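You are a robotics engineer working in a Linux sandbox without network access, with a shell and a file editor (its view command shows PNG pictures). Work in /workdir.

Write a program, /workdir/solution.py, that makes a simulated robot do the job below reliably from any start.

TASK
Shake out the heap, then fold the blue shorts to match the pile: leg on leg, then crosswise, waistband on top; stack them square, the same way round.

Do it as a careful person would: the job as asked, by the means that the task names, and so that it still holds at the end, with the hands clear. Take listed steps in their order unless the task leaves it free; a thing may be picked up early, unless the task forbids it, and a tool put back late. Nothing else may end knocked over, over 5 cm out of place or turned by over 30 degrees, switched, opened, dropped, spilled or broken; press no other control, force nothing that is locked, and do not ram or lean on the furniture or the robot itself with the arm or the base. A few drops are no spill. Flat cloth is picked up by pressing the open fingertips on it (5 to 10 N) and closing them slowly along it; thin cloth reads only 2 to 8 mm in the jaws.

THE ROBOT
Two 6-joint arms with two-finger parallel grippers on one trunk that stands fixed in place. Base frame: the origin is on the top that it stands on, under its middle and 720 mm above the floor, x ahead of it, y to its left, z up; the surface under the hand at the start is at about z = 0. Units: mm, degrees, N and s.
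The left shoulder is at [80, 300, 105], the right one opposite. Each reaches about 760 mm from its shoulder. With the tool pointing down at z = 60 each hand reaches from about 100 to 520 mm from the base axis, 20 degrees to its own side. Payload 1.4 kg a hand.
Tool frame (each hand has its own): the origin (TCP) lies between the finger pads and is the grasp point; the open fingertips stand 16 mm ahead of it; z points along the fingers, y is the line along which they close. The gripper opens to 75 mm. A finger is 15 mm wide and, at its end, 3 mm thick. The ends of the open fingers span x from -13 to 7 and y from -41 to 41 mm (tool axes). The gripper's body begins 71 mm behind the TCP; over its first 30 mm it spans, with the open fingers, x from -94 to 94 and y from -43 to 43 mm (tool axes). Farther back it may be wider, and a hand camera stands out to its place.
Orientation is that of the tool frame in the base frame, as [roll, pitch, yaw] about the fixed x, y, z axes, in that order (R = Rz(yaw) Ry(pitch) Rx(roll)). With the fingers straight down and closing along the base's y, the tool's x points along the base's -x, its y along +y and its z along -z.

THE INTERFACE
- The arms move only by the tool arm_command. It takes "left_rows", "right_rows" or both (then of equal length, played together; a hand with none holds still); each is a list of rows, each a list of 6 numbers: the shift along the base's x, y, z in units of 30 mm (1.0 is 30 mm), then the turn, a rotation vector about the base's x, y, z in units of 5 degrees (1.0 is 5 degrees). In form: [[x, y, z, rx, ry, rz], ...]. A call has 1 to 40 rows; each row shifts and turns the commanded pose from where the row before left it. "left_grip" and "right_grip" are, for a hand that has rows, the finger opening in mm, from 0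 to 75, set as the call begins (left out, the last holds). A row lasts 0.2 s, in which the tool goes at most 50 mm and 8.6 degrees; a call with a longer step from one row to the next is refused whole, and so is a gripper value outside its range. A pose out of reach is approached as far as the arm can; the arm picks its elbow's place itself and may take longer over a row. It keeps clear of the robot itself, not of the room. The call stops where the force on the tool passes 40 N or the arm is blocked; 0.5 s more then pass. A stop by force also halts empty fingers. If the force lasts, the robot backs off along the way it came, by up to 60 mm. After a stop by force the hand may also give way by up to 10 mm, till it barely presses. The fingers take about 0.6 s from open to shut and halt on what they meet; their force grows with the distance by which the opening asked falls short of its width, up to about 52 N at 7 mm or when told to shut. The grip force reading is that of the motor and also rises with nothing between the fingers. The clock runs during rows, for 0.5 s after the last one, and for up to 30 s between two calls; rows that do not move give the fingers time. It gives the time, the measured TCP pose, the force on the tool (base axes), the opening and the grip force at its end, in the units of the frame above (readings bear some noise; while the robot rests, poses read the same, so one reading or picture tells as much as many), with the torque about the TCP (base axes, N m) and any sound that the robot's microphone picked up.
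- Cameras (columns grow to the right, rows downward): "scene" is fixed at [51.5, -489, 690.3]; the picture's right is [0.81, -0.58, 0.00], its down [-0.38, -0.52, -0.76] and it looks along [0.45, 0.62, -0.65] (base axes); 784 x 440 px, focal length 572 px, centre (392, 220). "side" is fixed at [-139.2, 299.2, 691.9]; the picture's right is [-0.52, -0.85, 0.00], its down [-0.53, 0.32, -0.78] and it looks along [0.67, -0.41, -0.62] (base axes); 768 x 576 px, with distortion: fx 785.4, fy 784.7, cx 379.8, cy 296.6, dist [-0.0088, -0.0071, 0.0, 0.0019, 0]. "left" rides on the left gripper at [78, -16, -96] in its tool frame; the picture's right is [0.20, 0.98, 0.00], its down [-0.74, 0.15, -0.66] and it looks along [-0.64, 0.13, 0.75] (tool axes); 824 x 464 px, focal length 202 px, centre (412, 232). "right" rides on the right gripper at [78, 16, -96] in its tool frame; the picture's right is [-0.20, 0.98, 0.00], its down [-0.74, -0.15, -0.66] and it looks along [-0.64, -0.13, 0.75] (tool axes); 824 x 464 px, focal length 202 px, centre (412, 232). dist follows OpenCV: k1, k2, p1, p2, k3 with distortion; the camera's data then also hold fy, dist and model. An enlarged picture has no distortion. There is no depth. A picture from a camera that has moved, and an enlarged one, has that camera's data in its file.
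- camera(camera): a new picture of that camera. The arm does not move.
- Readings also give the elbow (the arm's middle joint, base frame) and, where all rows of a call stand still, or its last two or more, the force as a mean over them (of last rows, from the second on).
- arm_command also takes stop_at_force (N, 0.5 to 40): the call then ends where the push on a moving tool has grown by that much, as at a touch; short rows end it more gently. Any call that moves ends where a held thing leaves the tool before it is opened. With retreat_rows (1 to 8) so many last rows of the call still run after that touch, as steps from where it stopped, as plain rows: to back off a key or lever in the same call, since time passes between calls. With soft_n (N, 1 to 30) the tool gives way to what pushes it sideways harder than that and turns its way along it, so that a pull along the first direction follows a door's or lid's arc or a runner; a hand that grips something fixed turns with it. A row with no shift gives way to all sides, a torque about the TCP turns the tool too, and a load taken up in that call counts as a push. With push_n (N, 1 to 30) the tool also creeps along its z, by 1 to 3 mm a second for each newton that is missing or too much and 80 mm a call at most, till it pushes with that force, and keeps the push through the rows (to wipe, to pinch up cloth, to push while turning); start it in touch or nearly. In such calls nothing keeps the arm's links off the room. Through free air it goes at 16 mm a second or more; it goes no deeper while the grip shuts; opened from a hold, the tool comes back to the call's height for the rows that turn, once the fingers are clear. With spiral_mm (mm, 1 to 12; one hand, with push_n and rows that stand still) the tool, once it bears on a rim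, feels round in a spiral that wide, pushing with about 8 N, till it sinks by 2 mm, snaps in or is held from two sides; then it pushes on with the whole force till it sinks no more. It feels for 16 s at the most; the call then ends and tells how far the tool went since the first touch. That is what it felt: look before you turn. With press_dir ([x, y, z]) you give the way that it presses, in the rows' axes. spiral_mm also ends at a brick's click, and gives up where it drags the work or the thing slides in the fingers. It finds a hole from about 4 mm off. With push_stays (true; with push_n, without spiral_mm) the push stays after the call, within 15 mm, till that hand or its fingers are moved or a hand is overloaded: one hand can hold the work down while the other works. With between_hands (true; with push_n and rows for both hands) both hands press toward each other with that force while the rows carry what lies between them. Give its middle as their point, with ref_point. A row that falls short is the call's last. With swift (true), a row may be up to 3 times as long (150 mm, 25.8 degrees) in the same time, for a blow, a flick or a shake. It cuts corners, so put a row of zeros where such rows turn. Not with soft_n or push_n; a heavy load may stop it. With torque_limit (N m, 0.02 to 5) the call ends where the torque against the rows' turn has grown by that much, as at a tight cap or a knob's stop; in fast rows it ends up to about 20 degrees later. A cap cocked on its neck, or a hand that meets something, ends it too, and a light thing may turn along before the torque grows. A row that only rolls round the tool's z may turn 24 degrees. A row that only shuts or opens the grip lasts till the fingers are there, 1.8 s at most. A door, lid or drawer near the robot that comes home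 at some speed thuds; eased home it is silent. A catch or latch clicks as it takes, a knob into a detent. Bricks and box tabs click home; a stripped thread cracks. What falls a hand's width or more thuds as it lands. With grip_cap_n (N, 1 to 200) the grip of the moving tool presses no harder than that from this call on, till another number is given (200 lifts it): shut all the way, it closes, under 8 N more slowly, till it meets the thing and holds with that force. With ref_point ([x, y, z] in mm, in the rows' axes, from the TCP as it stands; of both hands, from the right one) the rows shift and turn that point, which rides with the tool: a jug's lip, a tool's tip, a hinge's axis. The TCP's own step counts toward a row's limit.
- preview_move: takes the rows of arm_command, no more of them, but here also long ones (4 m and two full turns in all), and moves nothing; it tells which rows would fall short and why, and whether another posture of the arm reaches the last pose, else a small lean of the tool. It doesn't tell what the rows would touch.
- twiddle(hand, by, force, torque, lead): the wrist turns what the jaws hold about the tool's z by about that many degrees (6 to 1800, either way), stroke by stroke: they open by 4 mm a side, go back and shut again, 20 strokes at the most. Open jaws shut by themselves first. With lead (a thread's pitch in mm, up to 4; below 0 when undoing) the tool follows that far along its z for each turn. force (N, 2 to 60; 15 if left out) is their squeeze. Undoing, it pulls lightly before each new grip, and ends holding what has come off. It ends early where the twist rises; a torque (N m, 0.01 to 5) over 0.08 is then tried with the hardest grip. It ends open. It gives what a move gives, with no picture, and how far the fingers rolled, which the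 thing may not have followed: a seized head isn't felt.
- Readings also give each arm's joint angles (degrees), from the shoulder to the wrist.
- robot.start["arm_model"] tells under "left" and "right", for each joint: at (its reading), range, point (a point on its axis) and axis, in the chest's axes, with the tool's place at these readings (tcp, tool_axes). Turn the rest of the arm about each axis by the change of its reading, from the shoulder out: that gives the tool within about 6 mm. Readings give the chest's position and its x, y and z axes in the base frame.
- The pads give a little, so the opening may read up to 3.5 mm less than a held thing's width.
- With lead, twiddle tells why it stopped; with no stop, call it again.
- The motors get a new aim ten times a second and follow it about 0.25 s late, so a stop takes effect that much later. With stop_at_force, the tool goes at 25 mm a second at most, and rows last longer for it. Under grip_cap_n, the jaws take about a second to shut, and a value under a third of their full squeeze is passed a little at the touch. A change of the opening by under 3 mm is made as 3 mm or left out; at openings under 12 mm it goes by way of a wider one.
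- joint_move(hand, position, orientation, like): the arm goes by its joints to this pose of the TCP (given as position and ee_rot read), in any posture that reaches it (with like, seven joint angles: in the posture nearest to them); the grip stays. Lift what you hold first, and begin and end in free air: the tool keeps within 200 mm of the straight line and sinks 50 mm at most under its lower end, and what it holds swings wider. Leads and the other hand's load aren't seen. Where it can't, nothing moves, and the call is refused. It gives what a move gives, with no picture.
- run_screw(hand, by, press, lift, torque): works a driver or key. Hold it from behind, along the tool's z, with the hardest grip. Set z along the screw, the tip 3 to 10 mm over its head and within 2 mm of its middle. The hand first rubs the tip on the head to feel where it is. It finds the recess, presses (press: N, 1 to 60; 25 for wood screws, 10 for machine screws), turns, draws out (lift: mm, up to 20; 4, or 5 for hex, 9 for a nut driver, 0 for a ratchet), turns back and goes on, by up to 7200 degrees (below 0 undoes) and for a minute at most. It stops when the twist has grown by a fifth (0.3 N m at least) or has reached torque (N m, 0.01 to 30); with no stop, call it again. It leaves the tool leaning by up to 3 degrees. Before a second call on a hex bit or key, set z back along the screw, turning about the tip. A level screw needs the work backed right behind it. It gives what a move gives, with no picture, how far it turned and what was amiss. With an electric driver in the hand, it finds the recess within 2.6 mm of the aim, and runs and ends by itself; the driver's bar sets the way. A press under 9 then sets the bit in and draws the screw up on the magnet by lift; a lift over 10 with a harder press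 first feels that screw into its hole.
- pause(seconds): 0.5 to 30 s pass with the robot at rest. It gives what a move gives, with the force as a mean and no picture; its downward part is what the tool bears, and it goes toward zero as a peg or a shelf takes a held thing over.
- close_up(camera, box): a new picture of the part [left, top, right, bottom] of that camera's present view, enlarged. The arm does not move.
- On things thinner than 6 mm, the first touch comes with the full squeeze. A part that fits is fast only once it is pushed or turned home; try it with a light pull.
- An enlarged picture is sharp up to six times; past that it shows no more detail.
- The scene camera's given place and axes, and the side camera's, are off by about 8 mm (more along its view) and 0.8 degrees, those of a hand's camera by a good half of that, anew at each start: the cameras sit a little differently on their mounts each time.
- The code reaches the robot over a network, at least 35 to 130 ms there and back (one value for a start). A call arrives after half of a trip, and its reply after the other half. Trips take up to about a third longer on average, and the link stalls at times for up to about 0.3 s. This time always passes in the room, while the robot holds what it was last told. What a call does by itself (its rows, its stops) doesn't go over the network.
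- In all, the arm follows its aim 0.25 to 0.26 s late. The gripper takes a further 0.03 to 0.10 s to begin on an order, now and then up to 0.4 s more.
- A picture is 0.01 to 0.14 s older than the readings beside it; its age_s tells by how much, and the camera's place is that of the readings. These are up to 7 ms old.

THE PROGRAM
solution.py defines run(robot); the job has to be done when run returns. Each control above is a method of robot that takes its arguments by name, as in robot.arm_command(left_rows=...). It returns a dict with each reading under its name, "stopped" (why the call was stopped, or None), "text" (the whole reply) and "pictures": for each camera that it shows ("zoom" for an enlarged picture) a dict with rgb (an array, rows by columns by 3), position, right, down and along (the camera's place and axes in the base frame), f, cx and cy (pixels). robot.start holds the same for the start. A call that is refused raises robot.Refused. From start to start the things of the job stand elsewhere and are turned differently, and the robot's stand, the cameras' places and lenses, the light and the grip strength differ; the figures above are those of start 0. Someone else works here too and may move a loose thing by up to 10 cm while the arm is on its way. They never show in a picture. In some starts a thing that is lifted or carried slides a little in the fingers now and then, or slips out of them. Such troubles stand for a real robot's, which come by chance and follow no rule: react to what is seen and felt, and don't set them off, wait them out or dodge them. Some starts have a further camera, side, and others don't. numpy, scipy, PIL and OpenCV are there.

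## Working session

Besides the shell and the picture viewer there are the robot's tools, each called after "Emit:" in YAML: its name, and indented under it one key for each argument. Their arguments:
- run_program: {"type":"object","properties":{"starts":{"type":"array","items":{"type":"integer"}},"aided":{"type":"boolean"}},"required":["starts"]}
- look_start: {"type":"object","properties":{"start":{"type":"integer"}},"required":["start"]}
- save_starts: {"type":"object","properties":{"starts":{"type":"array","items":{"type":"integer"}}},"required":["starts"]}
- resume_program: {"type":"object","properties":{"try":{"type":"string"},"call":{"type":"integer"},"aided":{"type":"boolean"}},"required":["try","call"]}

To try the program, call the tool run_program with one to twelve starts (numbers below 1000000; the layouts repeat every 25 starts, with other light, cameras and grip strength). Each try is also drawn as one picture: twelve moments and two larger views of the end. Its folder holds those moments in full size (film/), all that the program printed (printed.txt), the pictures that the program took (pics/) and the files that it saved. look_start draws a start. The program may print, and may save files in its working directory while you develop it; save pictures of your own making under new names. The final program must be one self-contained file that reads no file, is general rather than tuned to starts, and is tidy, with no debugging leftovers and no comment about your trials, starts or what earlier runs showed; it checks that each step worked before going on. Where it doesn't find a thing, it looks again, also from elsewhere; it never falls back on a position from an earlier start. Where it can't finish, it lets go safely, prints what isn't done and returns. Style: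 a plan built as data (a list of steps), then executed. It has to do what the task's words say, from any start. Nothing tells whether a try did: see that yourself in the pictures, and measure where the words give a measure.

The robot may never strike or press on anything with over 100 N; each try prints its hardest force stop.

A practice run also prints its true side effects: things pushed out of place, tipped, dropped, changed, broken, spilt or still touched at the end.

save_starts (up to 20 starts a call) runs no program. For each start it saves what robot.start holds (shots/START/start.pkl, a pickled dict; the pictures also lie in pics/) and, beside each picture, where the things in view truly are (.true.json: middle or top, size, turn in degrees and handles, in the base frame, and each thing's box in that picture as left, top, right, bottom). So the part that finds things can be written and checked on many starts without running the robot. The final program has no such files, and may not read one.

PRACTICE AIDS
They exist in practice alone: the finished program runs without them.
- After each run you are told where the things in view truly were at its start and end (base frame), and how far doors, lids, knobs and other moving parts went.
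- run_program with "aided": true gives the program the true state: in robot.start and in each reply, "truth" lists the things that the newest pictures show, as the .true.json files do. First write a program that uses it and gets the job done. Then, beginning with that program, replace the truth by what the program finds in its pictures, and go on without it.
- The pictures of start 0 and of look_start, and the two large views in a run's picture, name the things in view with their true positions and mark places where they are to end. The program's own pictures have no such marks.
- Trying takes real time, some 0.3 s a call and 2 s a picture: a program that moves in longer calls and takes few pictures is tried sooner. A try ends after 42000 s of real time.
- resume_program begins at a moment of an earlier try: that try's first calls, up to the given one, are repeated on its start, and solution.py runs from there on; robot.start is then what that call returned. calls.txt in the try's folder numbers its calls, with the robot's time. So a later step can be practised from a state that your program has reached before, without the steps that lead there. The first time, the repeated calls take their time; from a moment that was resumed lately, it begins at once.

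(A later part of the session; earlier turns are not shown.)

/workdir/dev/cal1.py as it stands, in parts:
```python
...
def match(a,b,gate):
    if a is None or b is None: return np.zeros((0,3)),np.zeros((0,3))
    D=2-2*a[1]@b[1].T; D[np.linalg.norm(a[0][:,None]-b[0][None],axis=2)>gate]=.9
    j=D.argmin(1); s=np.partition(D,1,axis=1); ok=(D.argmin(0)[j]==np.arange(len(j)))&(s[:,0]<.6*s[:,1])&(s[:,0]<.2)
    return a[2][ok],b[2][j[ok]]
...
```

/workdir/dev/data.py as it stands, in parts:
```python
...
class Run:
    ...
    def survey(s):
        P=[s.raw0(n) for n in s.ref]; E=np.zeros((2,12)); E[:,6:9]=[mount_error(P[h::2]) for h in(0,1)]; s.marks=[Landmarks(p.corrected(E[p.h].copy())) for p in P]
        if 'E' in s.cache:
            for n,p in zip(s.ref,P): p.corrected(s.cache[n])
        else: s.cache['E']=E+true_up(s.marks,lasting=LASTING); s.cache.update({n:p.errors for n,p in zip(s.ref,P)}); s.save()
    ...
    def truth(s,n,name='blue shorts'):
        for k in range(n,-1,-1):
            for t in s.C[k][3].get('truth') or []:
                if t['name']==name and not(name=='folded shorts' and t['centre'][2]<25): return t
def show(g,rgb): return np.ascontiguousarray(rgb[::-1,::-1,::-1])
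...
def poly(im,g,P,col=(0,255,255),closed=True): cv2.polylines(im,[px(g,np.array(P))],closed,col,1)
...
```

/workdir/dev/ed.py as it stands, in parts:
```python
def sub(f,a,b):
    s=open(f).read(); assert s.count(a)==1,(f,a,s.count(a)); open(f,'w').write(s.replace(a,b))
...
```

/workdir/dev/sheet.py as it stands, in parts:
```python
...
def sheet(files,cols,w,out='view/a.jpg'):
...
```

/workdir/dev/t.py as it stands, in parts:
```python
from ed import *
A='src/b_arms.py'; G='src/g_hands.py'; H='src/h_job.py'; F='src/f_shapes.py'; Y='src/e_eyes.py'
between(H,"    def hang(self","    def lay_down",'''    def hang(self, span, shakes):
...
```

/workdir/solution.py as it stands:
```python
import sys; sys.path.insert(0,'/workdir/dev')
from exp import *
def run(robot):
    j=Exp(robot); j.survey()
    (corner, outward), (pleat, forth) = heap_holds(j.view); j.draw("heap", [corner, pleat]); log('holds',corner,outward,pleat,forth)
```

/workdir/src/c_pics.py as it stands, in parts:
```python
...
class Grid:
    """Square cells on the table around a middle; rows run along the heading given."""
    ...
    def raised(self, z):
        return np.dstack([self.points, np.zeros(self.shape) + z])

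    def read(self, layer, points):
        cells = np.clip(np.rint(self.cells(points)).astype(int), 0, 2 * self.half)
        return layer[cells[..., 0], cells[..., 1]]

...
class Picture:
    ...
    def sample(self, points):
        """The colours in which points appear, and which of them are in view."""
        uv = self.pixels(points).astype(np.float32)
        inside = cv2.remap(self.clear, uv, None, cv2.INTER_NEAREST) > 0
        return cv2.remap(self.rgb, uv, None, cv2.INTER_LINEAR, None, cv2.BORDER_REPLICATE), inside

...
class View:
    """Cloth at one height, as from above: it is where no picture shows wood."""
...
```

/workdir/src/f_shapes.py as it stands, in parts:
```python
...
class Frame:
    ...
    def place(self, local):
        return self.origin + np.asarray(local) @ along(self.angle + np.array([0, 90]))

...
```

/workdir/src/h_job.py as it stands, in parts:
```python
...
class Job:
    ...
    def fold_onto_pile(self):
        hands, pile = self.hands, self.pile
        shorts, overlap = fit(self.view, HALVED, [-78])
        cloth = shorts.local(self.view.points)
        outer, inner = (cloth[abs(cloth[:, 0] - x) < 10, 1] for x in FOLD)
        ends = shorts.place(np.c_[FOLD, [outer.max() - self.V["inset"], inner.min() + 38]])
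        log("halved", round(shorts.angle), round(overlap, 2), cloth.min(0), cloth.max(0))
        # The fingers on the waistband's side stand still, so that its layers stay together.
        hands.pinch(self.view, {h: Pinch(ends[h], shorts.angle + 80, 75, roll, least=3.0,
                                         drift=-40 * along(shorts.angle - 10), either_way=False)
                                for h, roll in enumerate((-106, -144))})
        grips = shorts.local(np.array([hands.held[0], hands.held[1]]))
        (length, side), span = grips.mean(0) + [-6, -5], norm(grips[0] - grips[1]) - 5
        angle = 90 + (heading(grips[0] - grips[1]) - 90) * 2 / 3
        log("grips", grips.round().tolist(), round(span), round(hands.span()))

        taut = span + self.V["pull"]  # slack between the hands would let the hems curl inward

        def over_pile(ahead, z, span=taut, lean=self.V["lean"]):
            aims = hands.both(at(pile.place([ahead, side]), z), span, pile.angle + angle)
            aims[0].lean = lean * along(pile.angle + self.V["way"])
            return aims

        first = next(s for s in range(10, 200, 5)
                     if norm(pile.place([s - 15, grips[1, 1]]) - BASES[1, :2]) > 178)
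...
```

```bash
cd /workdir; cat src/c_pics.py src/d_cal.py src/e_eyes.py
```

```text
# ---------------------------------------------------------------------------- pictures

def blueness(rgb):
    rgb = rgb.astype(np.float32) + 8
    return np.log(2 * rgb[..., 2] / (rgb[..., 0] + rgb[..., 1]))


def blurred(layer, cells):
    return cv2.GaussianBlur(layer.astype(np.float32), (0, 0), cells)


def disc(radius):
    size = 2 * int(round(radius)) + 1
    return cv2.getStructuringElement(cv2.MORPH_ELLIPSE, (size, size))


def grown(mask, radius):
    """A mask grown by so many cells, or shrunk if they are fewer than none."""
    change = cv2.dilate if radius > 0 else cv2.erode
    return change(mask.astype(np.uint8), disc(abs(radius))) > 0


class Grid:
    """Square cells on the table around a middle; rows run along the heading given."""

    def __init__(self, middle, half, cell, angle=0.0):
        self.middle, self.cell = np.asarray(middle, float)[:2], cell
        self.axes = np.array([along(angle), along(angle + 90)])
        self.half = (np.ones(2) * half / cell).astype(int)
        self.shape = tuple(2 * self.half + 1)
        self.points = self.place(np.stack(np.indices(self.shape), -1))

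    def place(self, cells):
        return self.middle + (cells - self.half) * self.cell @ self.axes

    def cells(self, points):
        return (np.asarray(points)[..., :2] - self.middle) @ self.axes.T / self.cell + self.half

    def raised(self, z):
        return np.dstack([self.points, np.zeros(self.shape) + z])

    def read(self, layer, points):
        cells = np.clip(np.rint(self.cells(points)).astype(int), 0, 2 * self.half)
        return layer[cells[..., 0], cells[..., 1]]

    def outline(self, mask):
        """Points 2 mm apart, anticlockwise round the largest patch."""
        found, _ = cv2.findContours(mask.astype(np.uint8), cv2.RETR_EXTERNAL, cv2.CHAIN_APPROX_NONE)
        line = self.place(max(found, key=cv2.contourArea)[:, 0, ::-1])
        line = (np.roll(line, 1, 0) + 2 * line + np.roll(line, -1, 0)) / 4
        way = np.r_[0, np.cumsum(norm(np.diff(line, axis=0)))]
        return np.stack([np.interp(np.arange(0, way[-1], 2), way, v) for v in line.T], 1)


class Picture:
    """A picture from a hand's camera, with that camera's place, axes (as columns) and lens."""

    def __init__(self, data, h, q, home):
        self.h, self.q, self.home = h, q, home
        self.rgb = np.ascontiguousarray(data["rgb"], np.uint8)
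        self.place = np.array(data["position"], float)
        self.axes = np.array([data["right"], data["down"], data["along"]], float).T
        self.focus, self.centre = data["f"], np.array([data["cx"], data["cy"]], float)
        blue, red = blueness(self.rgb[::4, ::4]).ravel(), self.rgb[::4, ::4, 0].ravel()
        warm = blue <= max(-0.12, blue.min())
        wood = warm & (red >= np.percentile(red[warm], 75))
        self.wood_blue, self.wood_red = np.median(blue[wood]), np.median(red[wood])
        tips, axes, balls = skeleton(q)
        self.mount = (self.place - tips[h]) @ axes[h], axes[h].T @ self.axes
        self.errors = np.zeros(12)
        self.clear = np.ones(self.rgb.shape[:2], np.uint8)  # 0 where an arm is in the way
        for ball in [*balls[h, :4], *balls[1 - h, :9]]:
            depth = (ball - self.place) @ self.axes[:, 2]
            if depth > 80:
                middle = tuple(int(v) for v in self.pixels(ball))
                cv2.circle(self.clear, middle, int(self.focus * 55 / depth), 0, -1)

    def camera(self, errors):
        """The camera's place and axes, given the errors of six joints, its seat and its turn."""
        tips, axes, _ = Body(self.home, errors[..., None, :6])(self.q)
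        tip, tool = tips[..., self.h, :], axes[..., self.h, :, :]
        turn = Rotation.from_rotvec(errors[..., 9:], degrees=True).as_matrix()
        seat = (tool * (self.mount[0] + errors[..., None, 6:9])).sum(-1)
        return tip + seat, tool @ turn @ self.mount[1]

    def corrected(self, errors):
        self.errors, (self.place, self.axes) = errors, self.camera(errors)
        return self

    def pixels(self, points):
        seen = (points - self.place) @ self.axes
        return self.centre + self.focus * seen[..., :2] / np.maximum(seen[..., 2:], 1e-2)

    def rays(self, pixels):
        """Directions in the camera's own axes."""
        flat = (pixels - self.centre) / self.focus
        return unit(np.concatenate([flat, np.ones_like(flat[..., :1])], -1))

    def sample(self, points):
        """The colours in which points appear, and which of them are in view."""
        uv = self.pixels(points).astype(np.float32)
        inside = cv2.remap(self.clear, uv, None, cv2.INTER_NEAREST) > 0
        return cv2.remap(self.rgb, uv, None, cv2.INTER_LINEAR, None, cv2.BORDER_REPLICATE), inside

    def sort(self, points):
        """1 where points appear on blue cloth, -1 where on wood, 0 where hidden or unseen."""
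        rgb, inside = self.sample(points)
        rgb = cv2.GaussianBlur(rgb, (0, 0), 0.7)
        blue = blueness(rgb) - self.wood_blue
        cloth = grown(grown(blue > 0.43, -1), 2) & (blue > 0.3)
        wood = grown((blue < 0.15) & (rgb[..., 0] > 0.42 * self.wood_red), 1) & ~cloth
        return (1.0 * cloth - wood).astype(np.float32) * inside

    def lines(self, points):
        """How much a raster of points, 1 mm apart, looks like thin dark lines on the cloth."""
        shade = blurred(np.log(self.sample(points)[0][..., 1:].sum(-1) + 10), 1)
        dark = cv2.morphologyEx(shade, cv2.MORPH_BLACKHAT, disc(4))
        return np.minimum(dark, 0.1) * grown(self.sort(points) > 0, -3)


class View:
    """Cloth at one height, as from above: it is where no picture shows wood."""

    def __init__(self, grid, pictures, z=3.0, barred=False):
        self.grid, self.pictures, self.z = grid, pictures, z
        votes = np.array([picture.sort(grid.raised(z)) for picture in pictures])
        self.sorts = np.where(votes.min(0) < 0, -1, votes.max(0)).astype(np.float32)
        blue = grown(grown((self.sorts > 0) & ~np.array(barred), -2), 2)
        count, labels, stats, _ = cv2.connectedComponentsWithStats(blue.astype(np.uint8))
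        if count < 2 or stats[1:, 4].max() * grid.cell ** 2 < 8000:
            raise Trouble("no blue cloth is in view")
        self.cloth = grown(labels == 1 + stats[1:, 4].argmax(), 2) & (self.sorts > 0)
        self.points = grid.points[self.cloth]
        self.area = len(self.points) * grid.cell ** 2
        self.outline = grid.outline(self.cloth)

    def corners(self):
        """Tip, outward direction and angle of each corner of the outline."""
        line = self.outline
        before, after = (unit(np.roll(line, k, 0) - line) for k in (11, -11))
        angles = (heading(before) - heading(after)) % 360
        sharpest = np.min([np.roll(angles, k) for k in range(-9, 10)], 0)
        free = self.grid.read(grown(self.sorts < 0, 5), line)
        return [(line[i], along(heading(after[i]) + angles[i] / 2 + 180), angles[i])
                for i in np.flatnonzero((angles <= sharpest) & (angles < 135) & free)]

    def lines(self, grid):
        return np.max([picture.lines(grid.raised(self.z)) for picture in self.pictures], 0)

    def creases(self, points):
        """How strongly the cloth's colour changes at these points, as at an edge or a fold."""
        low, high = points.reshape(-1, 2).min(0), points.reshape(-1, 2).max(0)
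        fine = Grid((low + high) / 2, (high - low) / 2 + 10, 1.0)
        layers = []
        for picture in self.pictures:
            rgb, seen = picture.sample(fine.raised(self.z))
            shade = blurred(np.log(rgb[..., 1:].sum(-1) + 10), 1)
            change = cv2.morphologyEx(shade, cv2.MORPH_GRADIENT, disc(2))
            layers.append(change * grown(seen, -4))
        return fine.read(np.max(layers, 0), points)


# ---------------------------------------------------------------------------- truing the cameras

GRIPPER_OUTLINE = np.array([[345, 180], [480, 180], [625, 300], [560, 464], [265, 464], [200, 300]])
# The likely errors of a hand's camera: those that last, and those of a single picture.
LASTING = np.array([0.5, 0.25, 0.25, 2.1, 1.4, 2.7, 1.2, 1.2, 1.5, 0.3, 0.3, 0.3])
PASSING = np.array([0.19, 0.2, 0.05, 0.05, 0.38, 0.2, 1.0, 1.0, 1.0, 0.08, 0.08, 0.08])


class Landmarks:
    """Features of a picture: as marks on the table top, and as directions into the room."""

    TABLE = Grid((250, -150), (550, 750), 2.0).raised(0)
    AROUND, ABOVE = np.meshgrid(np.arange(-180, 180, 0.25), np.radians(np.arange(-55, 35, 0.25)))
    ROOM = 1e6 * np.dstack([along(AROUND), np.tan(ABOVE)])

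    def __init__(self, picture):
        self.picture = picture
        self.grey = cv2.GaussianBlur(np.log(picture.rgb @ np.float32([0.5, 0.3, 0.2]) + 20),
                                     (0, 0), 0.7)
        self.free = cv2.fillPoly(np.full(self.grey.shape, 255, np.uint8), [GRIPPER_OUTLINE], 0)
        self.kinds = [self.find(self.TABLE), self.find(self.ROOM)]

    def find(self, points):
        uv = self.picture.pixels(points).astype(np.float32)
        free = cv2.erode(cv2.remap(self.free, uv, None, cv2.INTER_NEAREST), np.ones((15, 15)))
        x, y, width, height = cv2.boundingRect(free)
        if min(width, height) < 30:
            return None
        uv, free = uv[y:y + height, x:x + width], free[y:y + height, x:x + width]
        flat = cv2.remap(self.grey, uv, None, cv2.INTER_LINEAR, None, cv2.BORDER_REPLICATE)
        flat -= cv2.GaussianBlur(flat, (0, 0), 12)
        flat /= np.sqrt(cv2.GaussianBlur(flat * flat, (0, 0), 12)) + 0.02
        flat = np.clip(128 + 60 * flat, 0, 255).astype(np.uint8)
        sift = cv2.SIFT_create(1200, contrastThreshold=0.02, edgeThreshold=12)
        keys = list({key.pt: key for key in sift.detect(flat, free)}.values())
        if len(keys) < 10:
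            return None
        for key in keys:
            key.angle = 0
        keys, looks = sift.compute(flat, keys)
        spots = np.float32([key.pt for key in keys])
        rays = self.picture.rays(cv2.remap(uv, spots[None], None, cv2.INTER_LINEAR)[0])
        return spots + np.float32([x, y]), unit(np.sqrt(looks)).astype(np.float32), rays

    def shared(self, other, kind):
        """Pairs of rays, one of each camera, that go to the same feature."""
        a, b = self.kinds[kind], other.kinds[kind]
        if a is None or b is None:
            return np.zeros((0, 2, 3))
        unlike = 2 - 2 * a[1] @ b[1].T
        unlike[cdist(a[0], b[0]) > (75, 100)[kind]] = 0.9
        match, (best, second) = unlike.argmin(1), np.partition(unlike, 1, axis=1)[:, :2].T
        good = (unlike.argmin(0)[match] == np.arange(len(match))) & (best < 0.6 * second)
        good = np.flatnonzero(good & (best < 0.2))
        good = good[np.argsort(best[good])[:80]]
        return np.stack([a[2][good], b[2][match[good]]], 1)


def true_up(loose, fixed=(), lasting=0.0):
    """Moves the loose pictures' cameras till all agree; gives each hand's lasting errors."""
    marks, pictures = [*loose, *fixed], [mark.picture for mark in loose]
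    pairs = [(i, j) for i in range(len(loose)) for j in range(i + 1, len(marks))]
    ties = []
    for kind in (0, 1):
        rays = [marks[i].shared(marks[j], kind) for i, j in pairs]
        ties.append((np.repeat(pairs, [len(r) for r in rays], axis=0), np.concatenate(rays)))

    def gaps(moved=0, *camera):
        places = np.array([mark.picture.place for mark in marks])
        axes = np.array([mark.picture.axes for mark in marks])
        if camera:
            places[moved], axes[moved] = camera
        (eye, ray), (far_eye, far_ray) = [
            (places[who], np.einsum("nkij,nkj->nki", axes[who], rays)) for who, rays in ties]
        depth = -eye[..., 2] / np.minimum(ray[..., 2], -0.05)
        hits = (eye + ray * depth[..., None])[..., :2]
        planes = np.cross(far_eye[:, :1] - far_eye[:, 1:], far_ray)
        skew = (planes[:, 0] * far_ray[:, 1]).sum(1) / (norm(planes).mean(1) + 10)
        return np.vstack([(hits[:, 0] - hits[:, 1]) / (0.005 * norm(depth))[:, None],
                          np.outer(skew / 0.003, [1, 0])])

    owners = np.eye(2)[:, [picture.h for picture in pictures]]
    effect = np.vstack([np.kron(owners, lasting * np.eye(12)),
                        np.kron(np.eye(len(loose)), np.diag(PASSING))])
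    x = np.zeros(len(effect))
    for scale in (25, 20, 14, 10, 7, 5, 3, 2, 2, 1.4, 1, 1):
        gap = gaps()
        weight = 1 / (1 + (gap ** 2).sum(1, keepdims=True) / scale ** 2)
        slope = effect @ [((gaps(i, *camera) - gap) * weight).ravel() / 1e-3
                          for i, picture in enumerate(pictures)
                          for camera in zip(*picture.camera(picture.errors + 1e-3 * np.eye(12)))]
        step = -np.linalg.solve(slope @ slope.T + np.eye(len(x)), slope @ (gap * weight).ravel() + x)
        x += step
        for picture, change in zip(pictures, (step @ effect).reshape(-1, 12)):
            picture.corrected(picture.errors + change)
    return lasting * x[:24].reshape(2, 12)


# The ends of the left hand's open fingers in its pictures, as pixels from their tips.
FINGER_ENDS = np.array([[[-1, 0], [1, 0], [2, 8], [-1, 26], [-22, 26]],
                        [[-1, 0], [1, 0], [18, 26], [-8, 26], [-6, 10]]])


def mount_error(pictures):
    """How far a hand's camera sits from its given place (tool axes), judged by the fingertips."""
    last, h = pictures[-1], pictures[-1].h
    light = np.log(np.max([picture.rgb.max(-1) for picture in pictures], 0) + np.float32(40))
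    tips, axes, _ = skeleton(last.q)
    ends = tips[h] + np.array([[5, -39.4, 0], [5, 39.4, 0]]) @ axes[h].T
    across, gaps = [], []
    for end, shape in zip(ends, FINGER_ENDS[::-1] * [-1, 1] if h else FINGER_ENDS):
        wedge = cv2.fillPoly(np.ones((36, 49), np.float32), [np.int32(shape + [24, 9])], 0)
        u, v = np.rint(last.pixels(end)).astype(int)
        likeness = cv2.matchTemplate(light[v - 34:v + 52, u - 49:u + 50], wedge,
                                     cv2.TM_CCOEFF_NORMED, mask=np.float32(grown(wedge == 0, 4)))
        _, best, _, spot = cv2.minMaxLoc(np.nan_to_num(likeness, posinf=0))
        ray = last.axes @ last.rays(np.add(spot, (u - 25, v - 25)))
        across.append((np.eye(3) - np.outer(ray, ray)) * (best > 0.6))
        gaps.append(across[-1] @ (end - last.place))
    return np.linalg.solve(sum(across) + 0.05 * np.eye(3), sum(gaps)) @ axes[h]


# ---------------------------------------------------------------------------- looking

# Postures from which the hands' cameras look down on the table; the first sees its middle best.
LOOKS = np.array([[[-24, -21, 53, 83, -4, -87], [-26, 5, 61, 82, -54, 93]],
                  [[26, 5, 61, 82, 54, -93], [24, -21, 53, 83, 4, 87]],
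                  [[66, -17, 90, 83, 36, -108], [-70, -10, 80, 83, -36, 105]]], float)


class Eyes:
    """Takes pictures, and brings them all into one frame."""

    def __init__(self, robot, arms):
        self.robot, self.arms, self.marks, self.errors = robot, arms, [], np.zeros((2, 12))

    def take(self, h):
        data = self.robot.camera(camera=HANDS[h])["pictures"][HANDS[h]]
        picture = Picture(data, h, self.arms.measured(), self.arms.body.home)
        return picture.corrected(self.errors[h].copy())

    def enlarged(self, picture, points):
        """A sharper picture of these points, from a camera that has not moved since."""
        uv, size = picture.pixels(points), np.array(picture.rgb.shape[1::-1])
        low = np.clip(uv.min(0) - 15, 0, size - 60)
        high = np.clip(uv.max(0) + 15, low + 60, size)
        data = self.robot.close_up(camera=HANDS[picture.h], box=[int(v) for v in (*low, *high)])
        large = Picture(data["pictures"]["zoom"], picture.h, picture.q, picture.home)
        large.place, large.axes, large.wood_blue = picture.place, picture.axes, picture.wood_blue
        return large

    def pose(self, looks, hands):
        goal = self.arms.q.copy()
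        goal[list(hands)] = looks[list(hands)]
        self.arms.travel(goal, dict.fromkeys(hands, 75))
        self.arms.wait()
        return [self.take(h) for h in hands]

    def survey(self):
        pictures = [picture for looks in LOOKS[::-1] for picture in self.pose(looks, (0, 1))]
        self.errors[:, 6:9] = [mount_error(pictures[h::2]) for h in (0, 1)]
        self.marks = [Landmarks(p.corrected(self.errors[p.h].copy())) for p in pictures]
        self.errors += true_up(self.marks, lasting=LASTING)
        self.arms.planner.body = Body(self.arms.body.home, self.errors[:, :6])
        return pictures

    def look(self, looks, hands=(0, 1)):
        pictures = self.pose(looks, hands)
        true_up([Landmarks(picture) for picture in pictures], self.marks)
        return pictures


def bared(picture, view, point):
    """The area around a point where a view had cloth and a newer picture shows wood."""
    grid = view.grid
    inside = grown(view.cloth, -7) & (norm(grid.points - point) < 180)
    cv2.fillPoly(picture.clear, [GRIPPER_OUTLINE], 0)
    return (picture.sort(grid.raised(view.z))[inside] < 0).sum() * grid.cell ** 2
```

```bash
cd /workdir; cat src/f_shapes.py src/g_hands.py; cat dev/core.py dev/spy.py dev/mock2.py dev/data.py dev/ed.py
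```

```text
# ---------------------------------------------------------------------------- the shorts' shapes

WAIST = 370.0  # the width of the flat waistband
# Outlines from the middle of the waistband: along the centre fold, then to the left of it.
HALVED = np.array([[0, 0], [290, 0], [470, 40], [470, 285], [275, 268], [45, 192], [0, 190]])
FOLDED = np.array([[0, 0], [268, 0], [268, 266], [70, 286], [70, 205], [45, 192], [0, 190]])
MIDDLE = np.array([136, 145])  # of the folded shorts


@dataclass
class Frame:
    origin: np.ndarray
    angle: float

    def place(self, local):
        return self.origin + np.asarray(local) @ along(self.angle + np.array([0, 90]))

    def local(self, points):
        return (points[..., :2] - self.origin) @ along(self.angle + np.array([0, 90])).T


def filled(grid, polygon):
    cells = np.rint(grid.cells(polygon)[:, ::-1] * 16).astype(np.int32)
    return cv2.fillPoly(np.zeros(grid.shape, np.uint8), [cells], 1, shift=4) > 0


def fit(view, shape, angles=range(0, 360, 30)):
    """The frame that lays a shape on the cloth of a view, and the share that they overlap."""
    moments = cv2.moments(np.float32(shape))
    middle = np.array([moments["m10"], moments["m01"]]) / moments["m00"]
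    sides = np.roll(shape, -1, 0) - shape
    normals, fits = along(heading(sides) - 90), []
    for angle in angles:
        frame = Frame(view.points.mean(0) - Frame(0, angle).place(middle), angle)
        for scale in (60, 40, 30, 20, 15, 10, 7, 5, 5, 5):
            line = frame.local(view.outline[::3])
            t = np.clip(((line[:, None] - shape) * sides).sum(-1) / norm(sides) ** 2, 0, 1)
            gaps = norm(line[:, None] - shape - t[..., None] * sides)
            normal, weight = normals[gaps.argmin(1)], 1 / (1 + (gaps.min(1) / scale) ** 2)
            off = ((line - shape[gaps.argmin(1)]) * normal).sum(1)
            slope = np.c_[normal, line[:, 0] * normal[:, 1] - line[:, 1] * normal[:, 0]]
            step = np.linalg.lstsq(slope * weight[:, None], off * weight, rcond=None)[0]
            frame = Frame(frame.place(step[:2]), wrap(frame.angle + np.degrees(step[2])))
        mask = filled(view.grid, frame.place(shape))
        fits.append((frame, (mask & view.cloth).sum() / (mask | view.cloth).sum()))
    return max(fits, key=lambda pair: pair[1])


def depths(line):
    """How far inside its hull each point of an outline lies."""
    hull = cv2.convexHull(np.float32(line))
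    return np.array([cv2.pointPolygonTest(hull, tuple(p), True) for p in line])


def heap_holds(view):
    """The corner that juts farthest out of a heap, and the tip of the next pleat on its left.

    Each is given as a point of the outline and the direction out of the heap there.
    """
    depth, found = depths(view.outline), []
    for tip, outward, _ in view.corners():
        order = (norm(view.outline - tip).argmin() - np.arange(len(depth))) % len(depth)
        notches = depth[order] - depth[order[0]]
        pleat = view.outline[np.roll(order, -notches[:35].argmax())]
        bulge = pleat[:50] @ along(heading(pleat[50] - pleat[0]) + 90)
        edge = pleat[:50][bulge > bulge.max() - 2].mean(0), along(heading(pleat[47] - pleat[34]) + 90)
        found.append((min(notches[:35].max(), notches[-35:].max()), (tip, outward), edge))
    if not found:
        raise Trouble("the heap shows no corner")
    return max(found, key=lambda holds: holds[0])[1:]


def waistband(view):
    """For each point of the outline, how clearly the waistband's two seams run along inside it."""
    line = view.outline
    tangents = heading(np.roll(line, -8, 0) - np.roll(line, 8, 0))[::3, None] + [-12, -6, 0, 6, 12]
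    depth, aside = np.mgrid[2:62, -16:17:2][..., None]
    patches = (line[::3, None, None, None] + depth * along(tangents + 90)[:, :, None, None]
               + aside * along(tangents)[:, :, None, None])
    points = np.insert(patches, 2, 10, axis=-1).reshape(len(tangents), -1, 3)
    clearness = 0
    for picture in view.pictures:
        rgb, seen = picture.sample(points)
        shade = np.log(rgb[..., 1:].sum(-1) + 10).reshape(patches.shape[:-1]).mean(-1)
        blue = (seen * (blueness(rgb) - picture.wood_blue) > 0.3).reshape(patches.shape[:-1]).all(-1)
        outer, inner = shade[..., :-6], shade[..., 6:]
        seam = np.minimum(outer, inner) - shade[..., 3:-3] - 0.3 * abs(outer - inner)
        faint = np.max([(seam * blue[..., :-6])[..., k:k - 22] for k in range(8)], 0)
        clearness = np.maximum(clearness, np.minimum(seam[..., 22:], 2 * faint).max((1, 2)))
    smooth = np.median([np.roll(clearness, k) for k in range(-2, 3)], 0)
    return np.repeat(smooth, 3)[:len(line)]


def waistband_ends(view, near):
    """Both ends of the waistband as far as it shows, best near a point; and the way it runs there.

    Seen from outside the cloth, the first is its left end, and it runs to the right.
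    """
    line = view.outline
    found = np.flatnonzero(waistband(view) > 0.025)
    if len(found) < 15:
        raise Trouble("the waistband does not show")
    gaps = np.diff(found, append=found[0] + len(line))
    found = np.unwrap(np.roll(found, -1 - gaps.argmax()), period=len(line)).astype(int)
    found = found[0] + (found - found[0]) % len(line)
    pieces = np.split(found, 1 + np.flatnonzero(np.diff(found) > 7))
    found = np.concatenate([p for p in pieces if 4 * len(p) > max(map(len, pieces))])
    stretches = np.split(found, 1 + np.flatnonzero(np.diff(found) > 30))
    best = max(stretches, key=lambda s: 4 * len(s) - norm(line[s % len(line)] - near).min())
    ends = []
    for last, way in ((best[0], -1), (best[-1], 1)):
        beyond = line[(last + way * np.arange(-20, 22)) % len(line)]
        outward = heading(beyond[18] - beyond[0])
        tip = beyond[15:][(beyond[15:] @ along(outward - 50 * way)).argmax()]
        ends.append((tip, outward + 90 * (1 - way)))
    return ends


def waist_corners(view, frame):
    """The left and the right end of the waistband, in a frame along the legs."""
    line = frame.local(view.outline)
    line = line[line[:, 0] < line[:, 0].min() + 75]
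    return frame.place(line[(line @ [[-1, -1], [1.35, -0.9]]).argmax(0)])


def waist_middle(view, left, right):
    """The middle of the waistband's edge.

    As far as an end of the waistband may be tucked in, the centre seam tells where its middle is.
    """
    waist = Frame((left + right) / 2, heading(left - right) - 90)
    line = waist.local(view.outline)
    line = line[line[:, 0] < 70]
    sides = np.arange(-70, 71)
    edge = np.c_[line[abs(line[:, 1:] - sides).argmin(0), 0], sides]
    grid = Grid(waist.place([90, 0]), 100, 1.0, waist.angle)
    ways = np.arange(8, 80, 2)[:, None, None] * along(np.arange(-12, 13)) + [42, 0]
    seams = grid.read(view.lines(grid), waist.place(edge[:, None, None] + ways))
    clearness = np.percentile(seams, 30, axis=1).max(1)
    best = (np.sqrt(clearness) / (1 + (sides / 50) ** 2)).argmax()
    tucked = max(0, int(WAIST - norm(left - right)) // 2)
    return waist.place(edge[np.clip(best, 70 - tucked, 70 + tucked)])


def inner_hem_corners(view, frame, join):
    """The left and the right leg's corner at the gap between them, in a frame along the legs.

    Where no gap shows, both are the end of the clearest crease near the side that join gives.
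    """
    line = frame.local(view.outline)
    hems = (line[:, 0] > 280) & (abs(line[:, 1]) < 80)
    if not hems.any():
        raise Trouble("the legs do not lie out")
    gap = np.roll(line, -(depths(line) * hems).argmax(), 0)
    left, right = gap[:120], gap[-120:]
    left, right = left[(left @ [1, -0.8]).argmax()], right[(right @ [1, 0.8]).argmax()]
    if min(left[0], right[0]) > gap[0, 0] + 60:
        return left, right
    ends = line[hems]
    ways = np.arange(10, 80, 2)[:, None, None] * along(np.arange(156, 205, 2))
    seams = view.creases(frame.place(ends[:, None, None] + ways))
    clearness = np.percentile(seams, 35, axis=1).max(1) / (1 + ((ends[:, 1] - join) / 40) ** 2)
    return (ends[clearness.argmax()],) * 2


# ---------------------------------------------------------------------------- handling cloth

@dataclass
class Pinch:
    point: np.ndarray
    ridge: float           # heading of the ridge that the jaws are to raise
    opening: float
    roll: float = 0.0      # by how much the wrist will have to roll afterwards
    lean: tuple = (0, 0)
    drift: tuple = (0, 0)  # how far the hand moves while the jaws shut
    least: float = 1.5     # what the jaws read at least when they have all the layers
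    either_way: bool = True  # whether the hand may also face the other way along the ridge


def moved(aims, shift):
    return {h: replace(aim, point=aim.point + shift) for h, aim in aims.items()}


def drawn_back(aims, height):
    return {h: replace(aim, point=aim.point - height * at(aim.lean, -1)) for h, aim in aims.items()}


class Hands:
    """Pinches, carries, shakes and lets go of cloth."""

    def __init__(self, arms, eyes):
        self.arms, self.eyes, self.planner = arms, eyes, arms.planner
        self.held = {}    # for each hand that holds cloth, where it took it
        self.twist = {}   # each hand's yaw against the line from the right hand to the left one
        self.lifts = 0    # how often the cloth has been taken up to be carried
        self.last = np.zeros(2)  # where it was last let go
        self.doubted = False     # the cells that it covered before it seemed to have moved

    def stance(self, pinches, z):
        """The cost, the posture and the aims of the best way to make these pinches."""
        kept = {h: self.arms.aim(h) for h in self.held if h not in pinches}
        rest = np.array([self.arms.q[h] if h in kept else PARKED[h] for h in (0, 1)])
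        ways, turns = [], [(0, 180) if p.either_way else (0,) for p in pinches.values()]
        for tilt, *flips in itertools.product((0, 35), *turns):
            aims = {h: Aim(at(p.point, z), wrap(p.ridge + flip), 1, p.lean)
                    for (h, p), flip in zip(pinches.items(), flips)}
            q = self.planner.solve(self.planner.afresh(rest, aims, tilt), {**aims, **kept}, rest)
            faults, wishes = self.planner.cost(q, aims)
            rolls = sum((max(0, abs(q[h, 5] + p.roll) - 90) / 15) ** 2 for h, p in pinches.items())
            ways.append((5 * faults + wishes + rolls, q, aims, kept))
        return min(ways, key=lambda way: way[0])

    def pinch(self, view, pinches, lift=40):
        arms = self.arms
        cost, q, aims, kept = self.stance(pinches, view.z - 3)
        log("pinch", round(cost, 1), q.round().tolist(), {h: (a.point.round(), round(a.yaw), round(facing(arms.body(q)[1][h]))) for h, a in aims.items()})
        if cost > 150:
            raise Trouble("the cloth is out of reach")
        arms.travel(self.planner.solve(q, {**kept, **drawn_back(aims, 55)}),
                    {h: float(p.opening) for h, p in pinches.items()})
        if not kept:
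            self.check_place(view, pinches)
        arms.carry([{**kept, **drawn_back(aims, 25)}], 25, keep_bias=True)
        arms.settle(aims, 2, 2)
        if any(norm(arms.tips()[h] - aim.point) > 20 for h, aim in drawn_back(aims, 25).items()):
            raise Trouble("a hand did not get to the cloth")
        thin = aims
        for force in (7, 4, 4):
            arms.press(thin, force)
            self.shut({h: pinches[h] for h in thin}, aims)
            log("TRY", force, {h: (pinches[h].least, round(pinches[h].opening), arms.width(h), arms.tips()[h] - aims[h].point) for h in thin})
            thin = {h: aims[h] for h in thin if arms.width(h) < pinches[h].least}
            if not thin:
                break
            arms.wait(1, {h: float(pinches[h].opening) for h in thin})
        self.held.update({h: arms.tips()[h, :2] for h in aims})
        if thin:
            self.release()
            raise Trouble("the jaws did not catch all of the cloth")
        lifted = {h: replace(aims[h], point=at(self.held[h], view.z + lift)) for h in aims}
        self.twist = {h: arms.aim(h).yaw - heading(np.subtract(*arms.tips())) for h in (0, 1)}
        self.lifts += lift > 30
        self.carry([{**kept, **lifted}], 30)

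    def check_place(self, view, pinches):
        """Sees from close by that the cloth has not moved, unless a second look has shown that."""
        doubted, self.doubted = self.doubted, False
        if (view.cloth ^ doubted).sum() > 0.06 * view.cloth.sum():
            if any(bared(self.eyes.take(h), view, p.point) > 1200 for h, p in pinches.items()):
                self.doubted = view.cloth
                raise Trouble("the cloth no longer lies where it was seen")

    def shut(self, pinches, aims):
        """Shuts the jaws slowly along the cloth, then squeezes it."""
        arms, grips = self.arms, dict.fromkeys(pinches, 0)
        goal = {h: replace(aims[h], point=aims[h].point + at(p.drift, 0))
                for h, p in pinches.items() if np.any(p.drift)}
        arms.play(arms.route([goal], 5) if goal else [arms.q], grips, grip_cap_n=25)
        arms.wait(1, grips, grip_cap_n=200)

    def check(self):
        for h in self.held:
            if not 0.8 < self.arms.width(h) < 40:
                raise Trouble(f"the {HANDS[h]} hand holds no cloth")

    def carry(self, stops, step=40):
        self.arms.carry(stops, step)
        self.check()

    def span(self):
        return norm(np.subtract(*self.arms.tips()))

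    def both(self, middle, span, angle=90.0, lean=(0, 0)):
        """Aims for both hands, the left one lying at that heading from the right one."""
        half = at(along(angle) * span / 2, 0)
        return {h: Aim(middle + side * half, self.twist[h] + angle, lean=lean)
                for h, side in enumerate((1, -1))}

    def shake(self, aims, times, stroke):
        top = self.arms.q
        low = self.planner.solve(top, moved(aims, stroke), rounds=15)
        self.arms.play([low, low, top, top] * times, swift=True)
        self.check()

    def release(self, opening=45, strokes=None):
        """Opens the jaws and lifts them, after a stroke that smooths out what they gathered."""
        aims, self.held = {h: self.arms.aim(h) for h in self.held}, {}
        if aims:
            self.last = np.mean([aim.point[:2] for aim in aims.values()], 0)
            self.arms.wait(1, dict.fromkeys(aims, opening))
            for h, stroke in enumerate(strokes or []):
                aims[h].point = aims[h].point + stroke
            self.arms.carry([aims, moved(aims, 65 * UP)], keep_bias=True)


import glob as _g
from spy import log
for _f in sorted(_g.glob('/workdir/src/*.py')): exec(compile(open(_f).read(),_f,'exec'))
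import time,pickle,os,numpy as np,builtins
np.set_printoptions(suppress=True,precision=1,linewidth=200)
def log(*a):
    with open('log.txt','a') as f: builtins.print(*a,file=f)
def start_no():
    try: return int(os.getcwd().split('start')[-1].split('_')[0])
    except ValueError: return int(os.environ.get('START',0))
class Spy:
    """logs every call; keeps the newest truth"""
    def __init__(s,robot):
        s.r=robot; s.start=robot.start; s.Refused=robot.Refused; s.n=0; s.t0=time.time(); s.truth={}; s.keep(robot.start); s.c0=time.process_time(); s.rec=open('calls.pkl','wb'); s.dump('start',{},robot.start)
    def dump(s,name,kw,r): pickle.dump((s.n,name,kw,{k:v for k,v in r.items() if k!='pictures'}),s.rec); s.rec.flush()
    def keep(s,r):
        for t in r.get('truth') or []:
            if not(t['name']=='folded shorts' and t['centre'][2]<25): s.truth[t['name']]=t
    def __getattr__(s,name):
        def call(**kw):
            cpu=time.process_time()-s.c0
            r=getattr(s.r,name)(**kw); s.n+=1; s.keep(r); s.dump(name,kw,r)
            head=f"#{s.n} t={r.get('time_s')} real={time.time()-s.t0:.0f} cpu={cpu:.2f}"
            if name in('camera','close_up'):
                log(head,name,*kw.values(),*[(np.array(t['own_corners']+[t['neck']]).astype(int).tolist(),t['lies_open'],t['top_z']) for t in r.get('truth') or [] if t['name']=='blue shorts' and 'neck' in t])
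            else:
                extra=[l for l in r['text'].split('\n') if l and not l.startswith(('time_s','left_','right_','chest','left joints','right joints'))]
                log(head,len(kw.get('left_rows',[])),{k:v for k,v in kw.items() if 'rows' not in k} or '',*[f"{h[0].upper()}{np.array(r[h+'_position']).round()} F{np.array(r[h+'_wrist_force']).round()} w{r[h+'_grip_width']}/{r[h+'_gripper_force']:.0f}" for h in('left','right')],'n%s'%np.int32(s.truth.get('blue shorts',{}).get('neck',[])),'STOP '+str(r['stopped']) if r['stopped'] else '',*extra)
            s.c0=time.process_time()
            return r
        return call
# kinematic dry run with drawn cloth
import sys,os; sys.path.insert(0,'/workdir/dev'); sys.path.insert(0,'/workdir')
from mock import *; import exp,core; from core import *; from data import saved
os.environ['START']=sys.argv[1]; os.makedirs('/tmp/mock',exist_ok=True); os.chdir('/tmp/mock'); open('log.txt','w')
m=Mock(int(sys.argv[1])%25)
class Fake:
    def __init__(s,P): s.P=np.array(P,float); s.place=np.zeros(3); s.axes=np.eye(3)
    def sort(s,pts): return 2*filled(s.g,s.P).astype(np.float32)-1
    def lines(s,pts): return np.zeros(pts.shape[:2])+.1
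def fake(e,P): f=Fake(P); f.g=e.grid; return View(e.grid,[f])
def survey(s):
    t=s.r.truth['folded shorts']; s.pile=Frame(Frame(np.array(t['centre'][:2]),t['yaw']-90).place([-136,-145]),t['yaw']-90); c=s.pile.place([136,145])
    s.arms.planner.bumps[2:]=[(c,180,45)]; s.desk=Frame(np.array([0,c[1]+410]),0); s.grid=Grid(s.desk.place([400,0]),(340,360),2.); s.arms.travel(LOOKS[0])
    v=saved('012',25,'heap')[0]; F=lambda oc:Frame(np.array(oc[3][:2]),heading(np.subtract(oc[2],oc[3])))
    s.view=fake(s,F(s.oc()).place(F(v.R.truth(v.n)['own_corners']).local(v.outline)))
def look(s):
    z1=s.arms.tips()[1,2]; t=s.arms.tips()[:,:2]; s.arms.travel(LOOKS[0],{0:75,1:75}); f=Frame(t.mean(0),heading(t[0]-t[1])-90); T=s.r.truth['blue shorts']
    pair=s.arms.q is not None and z1>200
    if pair: f=s.f
    s.f=f; G=6 if pair else 22
    if abs(f.angle)<5:
        T['own_corners']=[list(p)+[0] for p in f.place([[300,-250],[300,250],[0,180],[0,-180]])]; T['neck']=list(f.origin)+[0]; L=300
        s.view=fake(s,f.place([[-10,-175],[L,-250],[L,-G],[L-100,0],[L,G],[L,250],[-10,175]]))
    else: s.view=fake(s,Frame(t[0]+[20,25],-80).place(HALVED))
exp.Exp.survey=survey; exp.Exp.look=look; exp.Exp.draw=lambda *a:0; core.bared=lambda *a:0; [setattr(t,'action',a) for t,a in((PLAN[0],survey),(PLAN[-1],lambda j:j.arms.travel(LOOKS[1])))]; exp.waistband_ends=lambda v,n:[(p,-90) for p in waist_corners(v,Frame(np.zeros(2),0))]; exp.Exp.end=lambda s:s.view
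def resume(s,run,start):
    survey(s); s.view=saved(run,start,os.environ.get('VIEW','half'))[0]; s.grid=s.view.grid
exp.Exp.resume=resume
_span=Hands.span; Hands.span=lambda s:min(_span(s),365)
import solution; solution.run(m)
import sys,os,time; sys.path.insert(0,'/workdir/dev')
from tops import *; from core import *
np.set_printoptions(suppress=True,precision=1,linewidth=200)
class Run:
    def __init__(s,run,start):
        s.d=f'/workdir/runs/{run}_start{start}'; s.C=calls(s.d); s.start=start; s.marks=None; s.cache=pickle.load(open(s.d+'/errs.pkl','rb')) if os.path.exists(s.d+'/errs.pkl') else {}
        s.shots=[n for n,c in s.C.items() if c[1]=='camera' and c[2]['camera'] in HANDS]; s.zooms=[n for n,c in s.C.items() if c[1]=='close_up']; s.ref=[k for k in s.shots if k<s.zooms[0]]
    def q(s,n):
        r=[c[3] for k,c in s.C.items() if k<=n and 'left_joint angles' in c[3]][-1]; a=np.array([r[h+'_joint angles'] for h in HANDS]); return (np.delete(a,2,1)-[0,0,0,0,90,0])*[[-1,1,1,1,-1,-1],[1]*6]
    def raw0(s,n): return Picture(load(s.C[n][4]),HANDS.index(s.C[n][2]['camera']),s.q(n),s.q(0))
    def errors(s):
        if 'E' not in s.cache: s.survey()
        return s.cache['E']
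    def body(s,n): return Body(s.q(0),s.errors()[:,:6])(s.q(n))
    def raw(s,n): p=s.raw0(n); return p.corrected(s.errors()[p.h].copy())
    def hovers(s):
        out=[]; import re
        for l in open(s.d+'/log.txt'):
            if l.startswith('pinch'): pts={int(h):np.array(eval(p))[:2] for h,p in re.findall(r'(\d): \(array\((\[.*?\])',l)}
            if ' camera ' in l: n=int(l.split()[0][1:])
            if l.startswith('shift'): h=int(l.split()[1]); out.append((n,h,pts[h],l.strip()[8:]))
        return out
    def save(s): pickle.dump(s.cache,open(s.d+'/errs.pkl','wb'))
    def survey(s):
        P=[s.raw0(n) for n in s.ref]; E=np.zeros((2,12)); E[:,6:9]=[mount_error(P[h::2]) for h in(0,1)]; s.marks=[Landmarks(p.corrected(E[p.h].copy())) for p in P]
        if 'E' in s.cache:
            for n,p in zip(s.ref,P): p.corrected(s.cache[n])
        else: s.cache['E']=E+true_up(s.marks,lasting=LASTING); s.cache.update({n:p.errors for n,p in zip(s.ref,P)}); s.save()
    def pic(s,n):
        p=s.raw(n); m=max(k for k in s.shots if k<=n and s.C[k][2]['camera']==HANDS[p.h])
        if m not in s.cache:
            if not s.marks: s.survey()
            q=s.raw(m); true_up([Landmarks(q)],s.marks); s.cache[m]=q.errors; s.save()
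        return p.corrected(s.cache[m])
    def truth(s,n,name='blue shorts'):
        for k in range(n,-1,-1):
            for t in s.C[k][3].get('truth') or []:
                if t['name']==name and not(name=='folded shorts' and t['centre'][2]<25): return t
def show(g,rgb): return np.ascontiguousarray(rgb[::-1,::-1,::-1])
def px(g,p): return (2*g.half-g.cells(p))[...,::-1].round().astype(np.int32)
def mark(im,g,p,t,col=(0,0,255)): x,y=px(g,p); cv2.circle(im,(int(x),int(y)),2,col,-1); cv2.putText(im,t,(int(x)+3,int(y)),0,.6,col,2)
def poly(im,g,P,col=(0,255,255),closed=True): cv2.polylines(im,[px(g,np.array(P))],closed,col,1)
def rect(t): return np.array(t['centre'][:2])+np.array([[1,1],[1,-1],[-1,-1],[-1,1]])*t['size'][:2]/2@spin(2,t['yaw'])[:2,:2].T
def label(im,t): cv2.putText(im,t,(5,22),0,.7,(0,0,0),4); cv2.putText(im,t,(5,22),0,.7,(0,255,255),2); return im

def saved(run,start,name):
    """the views that the program drew"""
    R=Run(run,start); out=[]
    for f in sorted(glob.glob(f'{R.d}/v*_{name}*.pkl')):
        n,mid,half,z,poses=pickle.load(open(f,'rb'))[:5]; pics=[R.raw(k) for k in [k for k in R.zooms if k<=n][-len(poses):]]
        for p,c in zip(pics,poses): p.place,p.axes=c
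        t=R.truth(7,'folded shorts'); g=Grid(mid,half,2.); v=View(g,pics,z,grown(filled(g,Frame(Frame(np.array(t['centre'][:2]),t['yaw']-90).place([-136,-145]),t['yaw']-90).place(FOLDED)),12)&(z<20)); v.n=n; v.R=R; out.append(v)
    return out
def sub(f,a,b):
    s=open(f).read(); assert s.count(a)==1,(f,a,s.count(a)); open(f,'w').write(s.replace(a,b))
def between(f,a,b,new):
    s=open(f).read(); i=s.index(a); j=s.index(b,i) if b else len(s); open(f,'w').write(s[:i]+new+s[j:])
```

```bash
cd /workdir; python3 - <<'E'
import sys; sys.path.insert(0,'dev')
from ed import *
sub('dev/data.py',"s.ref=[k for k in s.shots if k<s.zooms[0]]","s.ref=[k for k in s.shots if k<(s.zooms or [99])[0]]")
f='src/h_job.py'
sub(f,'outer.max() - self.V["inset"]','outer.max() - 22')
sub(f,'span + self.V["pull"]','span + 48')
sub(f,'lean=self.V["lean"]','lean=1.8')
sub(f,'pile.angle + self.V["way"]','pile.angle + 28')
E
cat > dev/build.py <<'E'
import glob,re,sys
src=''.join(open(f).read().rstrip('\n')+'\n\n\n' for f in sorted(glob.glob('/workdir/src/*.py')))
out=[l for l in src.rstrip('\n').split('\n') if not(re.match(r'\s*log\(',l) or l.rstrip().endswith('# log'))]
for i,l in enumerate(out):
    if len(l)>100: print('long',i+1,len(l),l.strip()[:50])
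s='\n'.join(out)+'\n'; compile(s,'solution.py','exec'); open(sys.argv[1] if len(sys.argv)>1 else '/workdir/solution.py','w').write(s); print(len(out),'lines')
E
python3 dev/build.py /tmp/clean.py; cat /tmp/a.py; ls runs | tail -5; python3 -c "import pyflakes" 
```

```text
long 175 101 mended = trials - (np.hstack(self.misfit(trials, a
long 629 101 step = -np.linalg.solve(slope @ slope.T + np.eye(l
long 783 102 edge = pleat[:50][bulge > bulge.max() - 2].mean(0)
long 802 101 blue = (seen * (blueness(rgb) - picture.wood_blue)
long 1194 101 lane = Frame(self.desk.place([np.clip(self.pile.pl
long 1231 103 hands.both(at(self.desk.place([300, -240]), length
1293 lines
import sys; sys.path.insert(0,'/workdir/dev')
from data import *; from sheet import *
ims=[]
for s in (263,272):
    R=Run('033',s); R.survey(); g=Grid((200,-130),(520,700),1.75); P=[m.picture for m in R.marks]
    for p in P: cv2.fillPoly(p.clear,[GRIPPER_OUTLINE],0)
    A=[p.sample(g.raised(0)) for p in P]; w=np.array([ok/(300+norm(g.points-p.place[:2])) for p,(c,ok) in zip(P,A)]); im=show(g,np.choose(w.argmax(0)[...,None],[c for c,ok in A])*(w.max(0)>0)[...,None])
    t=R.truth(99 if 0 else max(R.C))
    for i,p in enumerate(t['own_corners']+[t['neck']]): mark(im,g,np.array(p),'0123n'[i])
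    for x in range(-200,801,200):
        for y in range(-800,601,200): cv2.circle(im,tuple(int(v) for v in px(g,np.array([x,y]))),2,(0,255,0),-1)
    ims.append(im)
sheet(ims,2,801)
030_start261
031_start258
032_start258
033_start263
033_start272Traceback (most recent call last):
  File "<string>", line 1, in <module>
    import pyflakes
ModuleNotFoundError: No module named 'pyflakes'
```

```bash
cd /workdir; grep -n "self.V" src/*.py; python3 /tmp/a.py; ls -la view/a.jpg
```

```text
-rw-r--r-- 1 agent agent 235622 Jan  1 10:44 view/a.jpg
```

View /workdir/view/a.jpg

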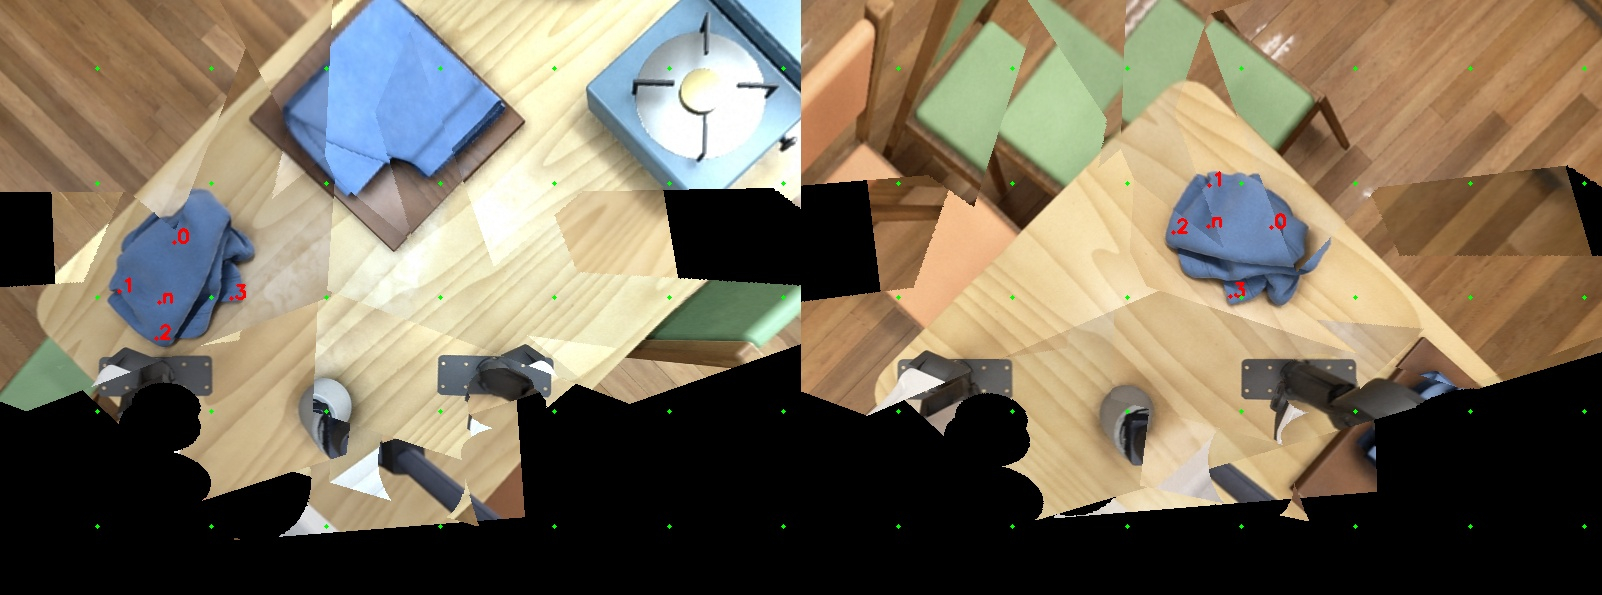

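```bash
cd /workdir; cat dev/sheet.py; cat > /tmp/b.py <<'E'
import sys; sys.path.insert(0,'/workdir/dev')
from data import *; from sheet import *
R=Run('033',263); R.survey(); P=[m.picture for m in R.marks]
g=Grid((250,-100),(500,700),3.)
v=View(g,P,40); f,o=fit(v,FOLDED); print(f,o,R.truth(7,'folded shorts'))
ims=[]
im=show(g,np.dstack([(v.sorts+1)*100]*3).astype(np.uint8)); poly(im,g,f.place(FOLDED)); ims.append(im)
for p in P:
    c,ok=p.sample(g.raised(40)); im=show(g,c*ok[...,None]); poly(im,g,f.place(FOLDED)); ims.append(im)
sheet(ims,4,400)
E
python3 /tmp/b.py
```

```text
import sys,glob,cv2,numpy as np,os
def sheet(files,cols,w,out='view/a.jpg'):
    ims=[]
    for f in files:
        im=cv2.imread(f) if isinstance(f,str) else f
        h=int(w*.6) if len({(cv2.imread(g) if isinstance(g,str) else g).shape for g in files[:6]})>1 else int(w*im.shape[0]/im.shape[1]) if not ims else ims[0].shape[0]
        s=min(w/im.shape[1],h/im.shape[0]); r=cv2.resize(im,None,fx=s,fy=s,interpolation=cv2.INTER_AREA)[:h,:w]; c=np.zeros((h,w,3),np.uint8); c[:r.shape[0],:r.shape[1]]=r
        if isinstance(f,str): cv2.putText(c,(f.split('/')[1].split('_')[-1][5:]+' ' if f.startswith('runs') else '')+os.path.basename(f)[:-4],(3,15),0,.5,(0,0,255),2)
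        ims.append(c)
    while len(ims)%cols: ims.append(ims[0]*0)
    cv2.imwrite(out,np.vstack([np.hstack(ims[i:i+cols]) for i in range(0,len(ims),cols)]))
if __name__=='__main__': sheet(sys.argv[3:],int(sys.argv[1]),int(sys.argv[2]))
Frame(origin=array([ 536.1, -301.6]), angle=np.float64(53.16467773427604)) 0.8073276966436075 {'name': 'folded shorts', 'centre': [510.0, -101.0, 34.0], 'size': [317.0, 278.0, 16.0], 'yaw': 138.0, 'tilt': 0, 'foot_top_z': [26.0, 42.0]}
```

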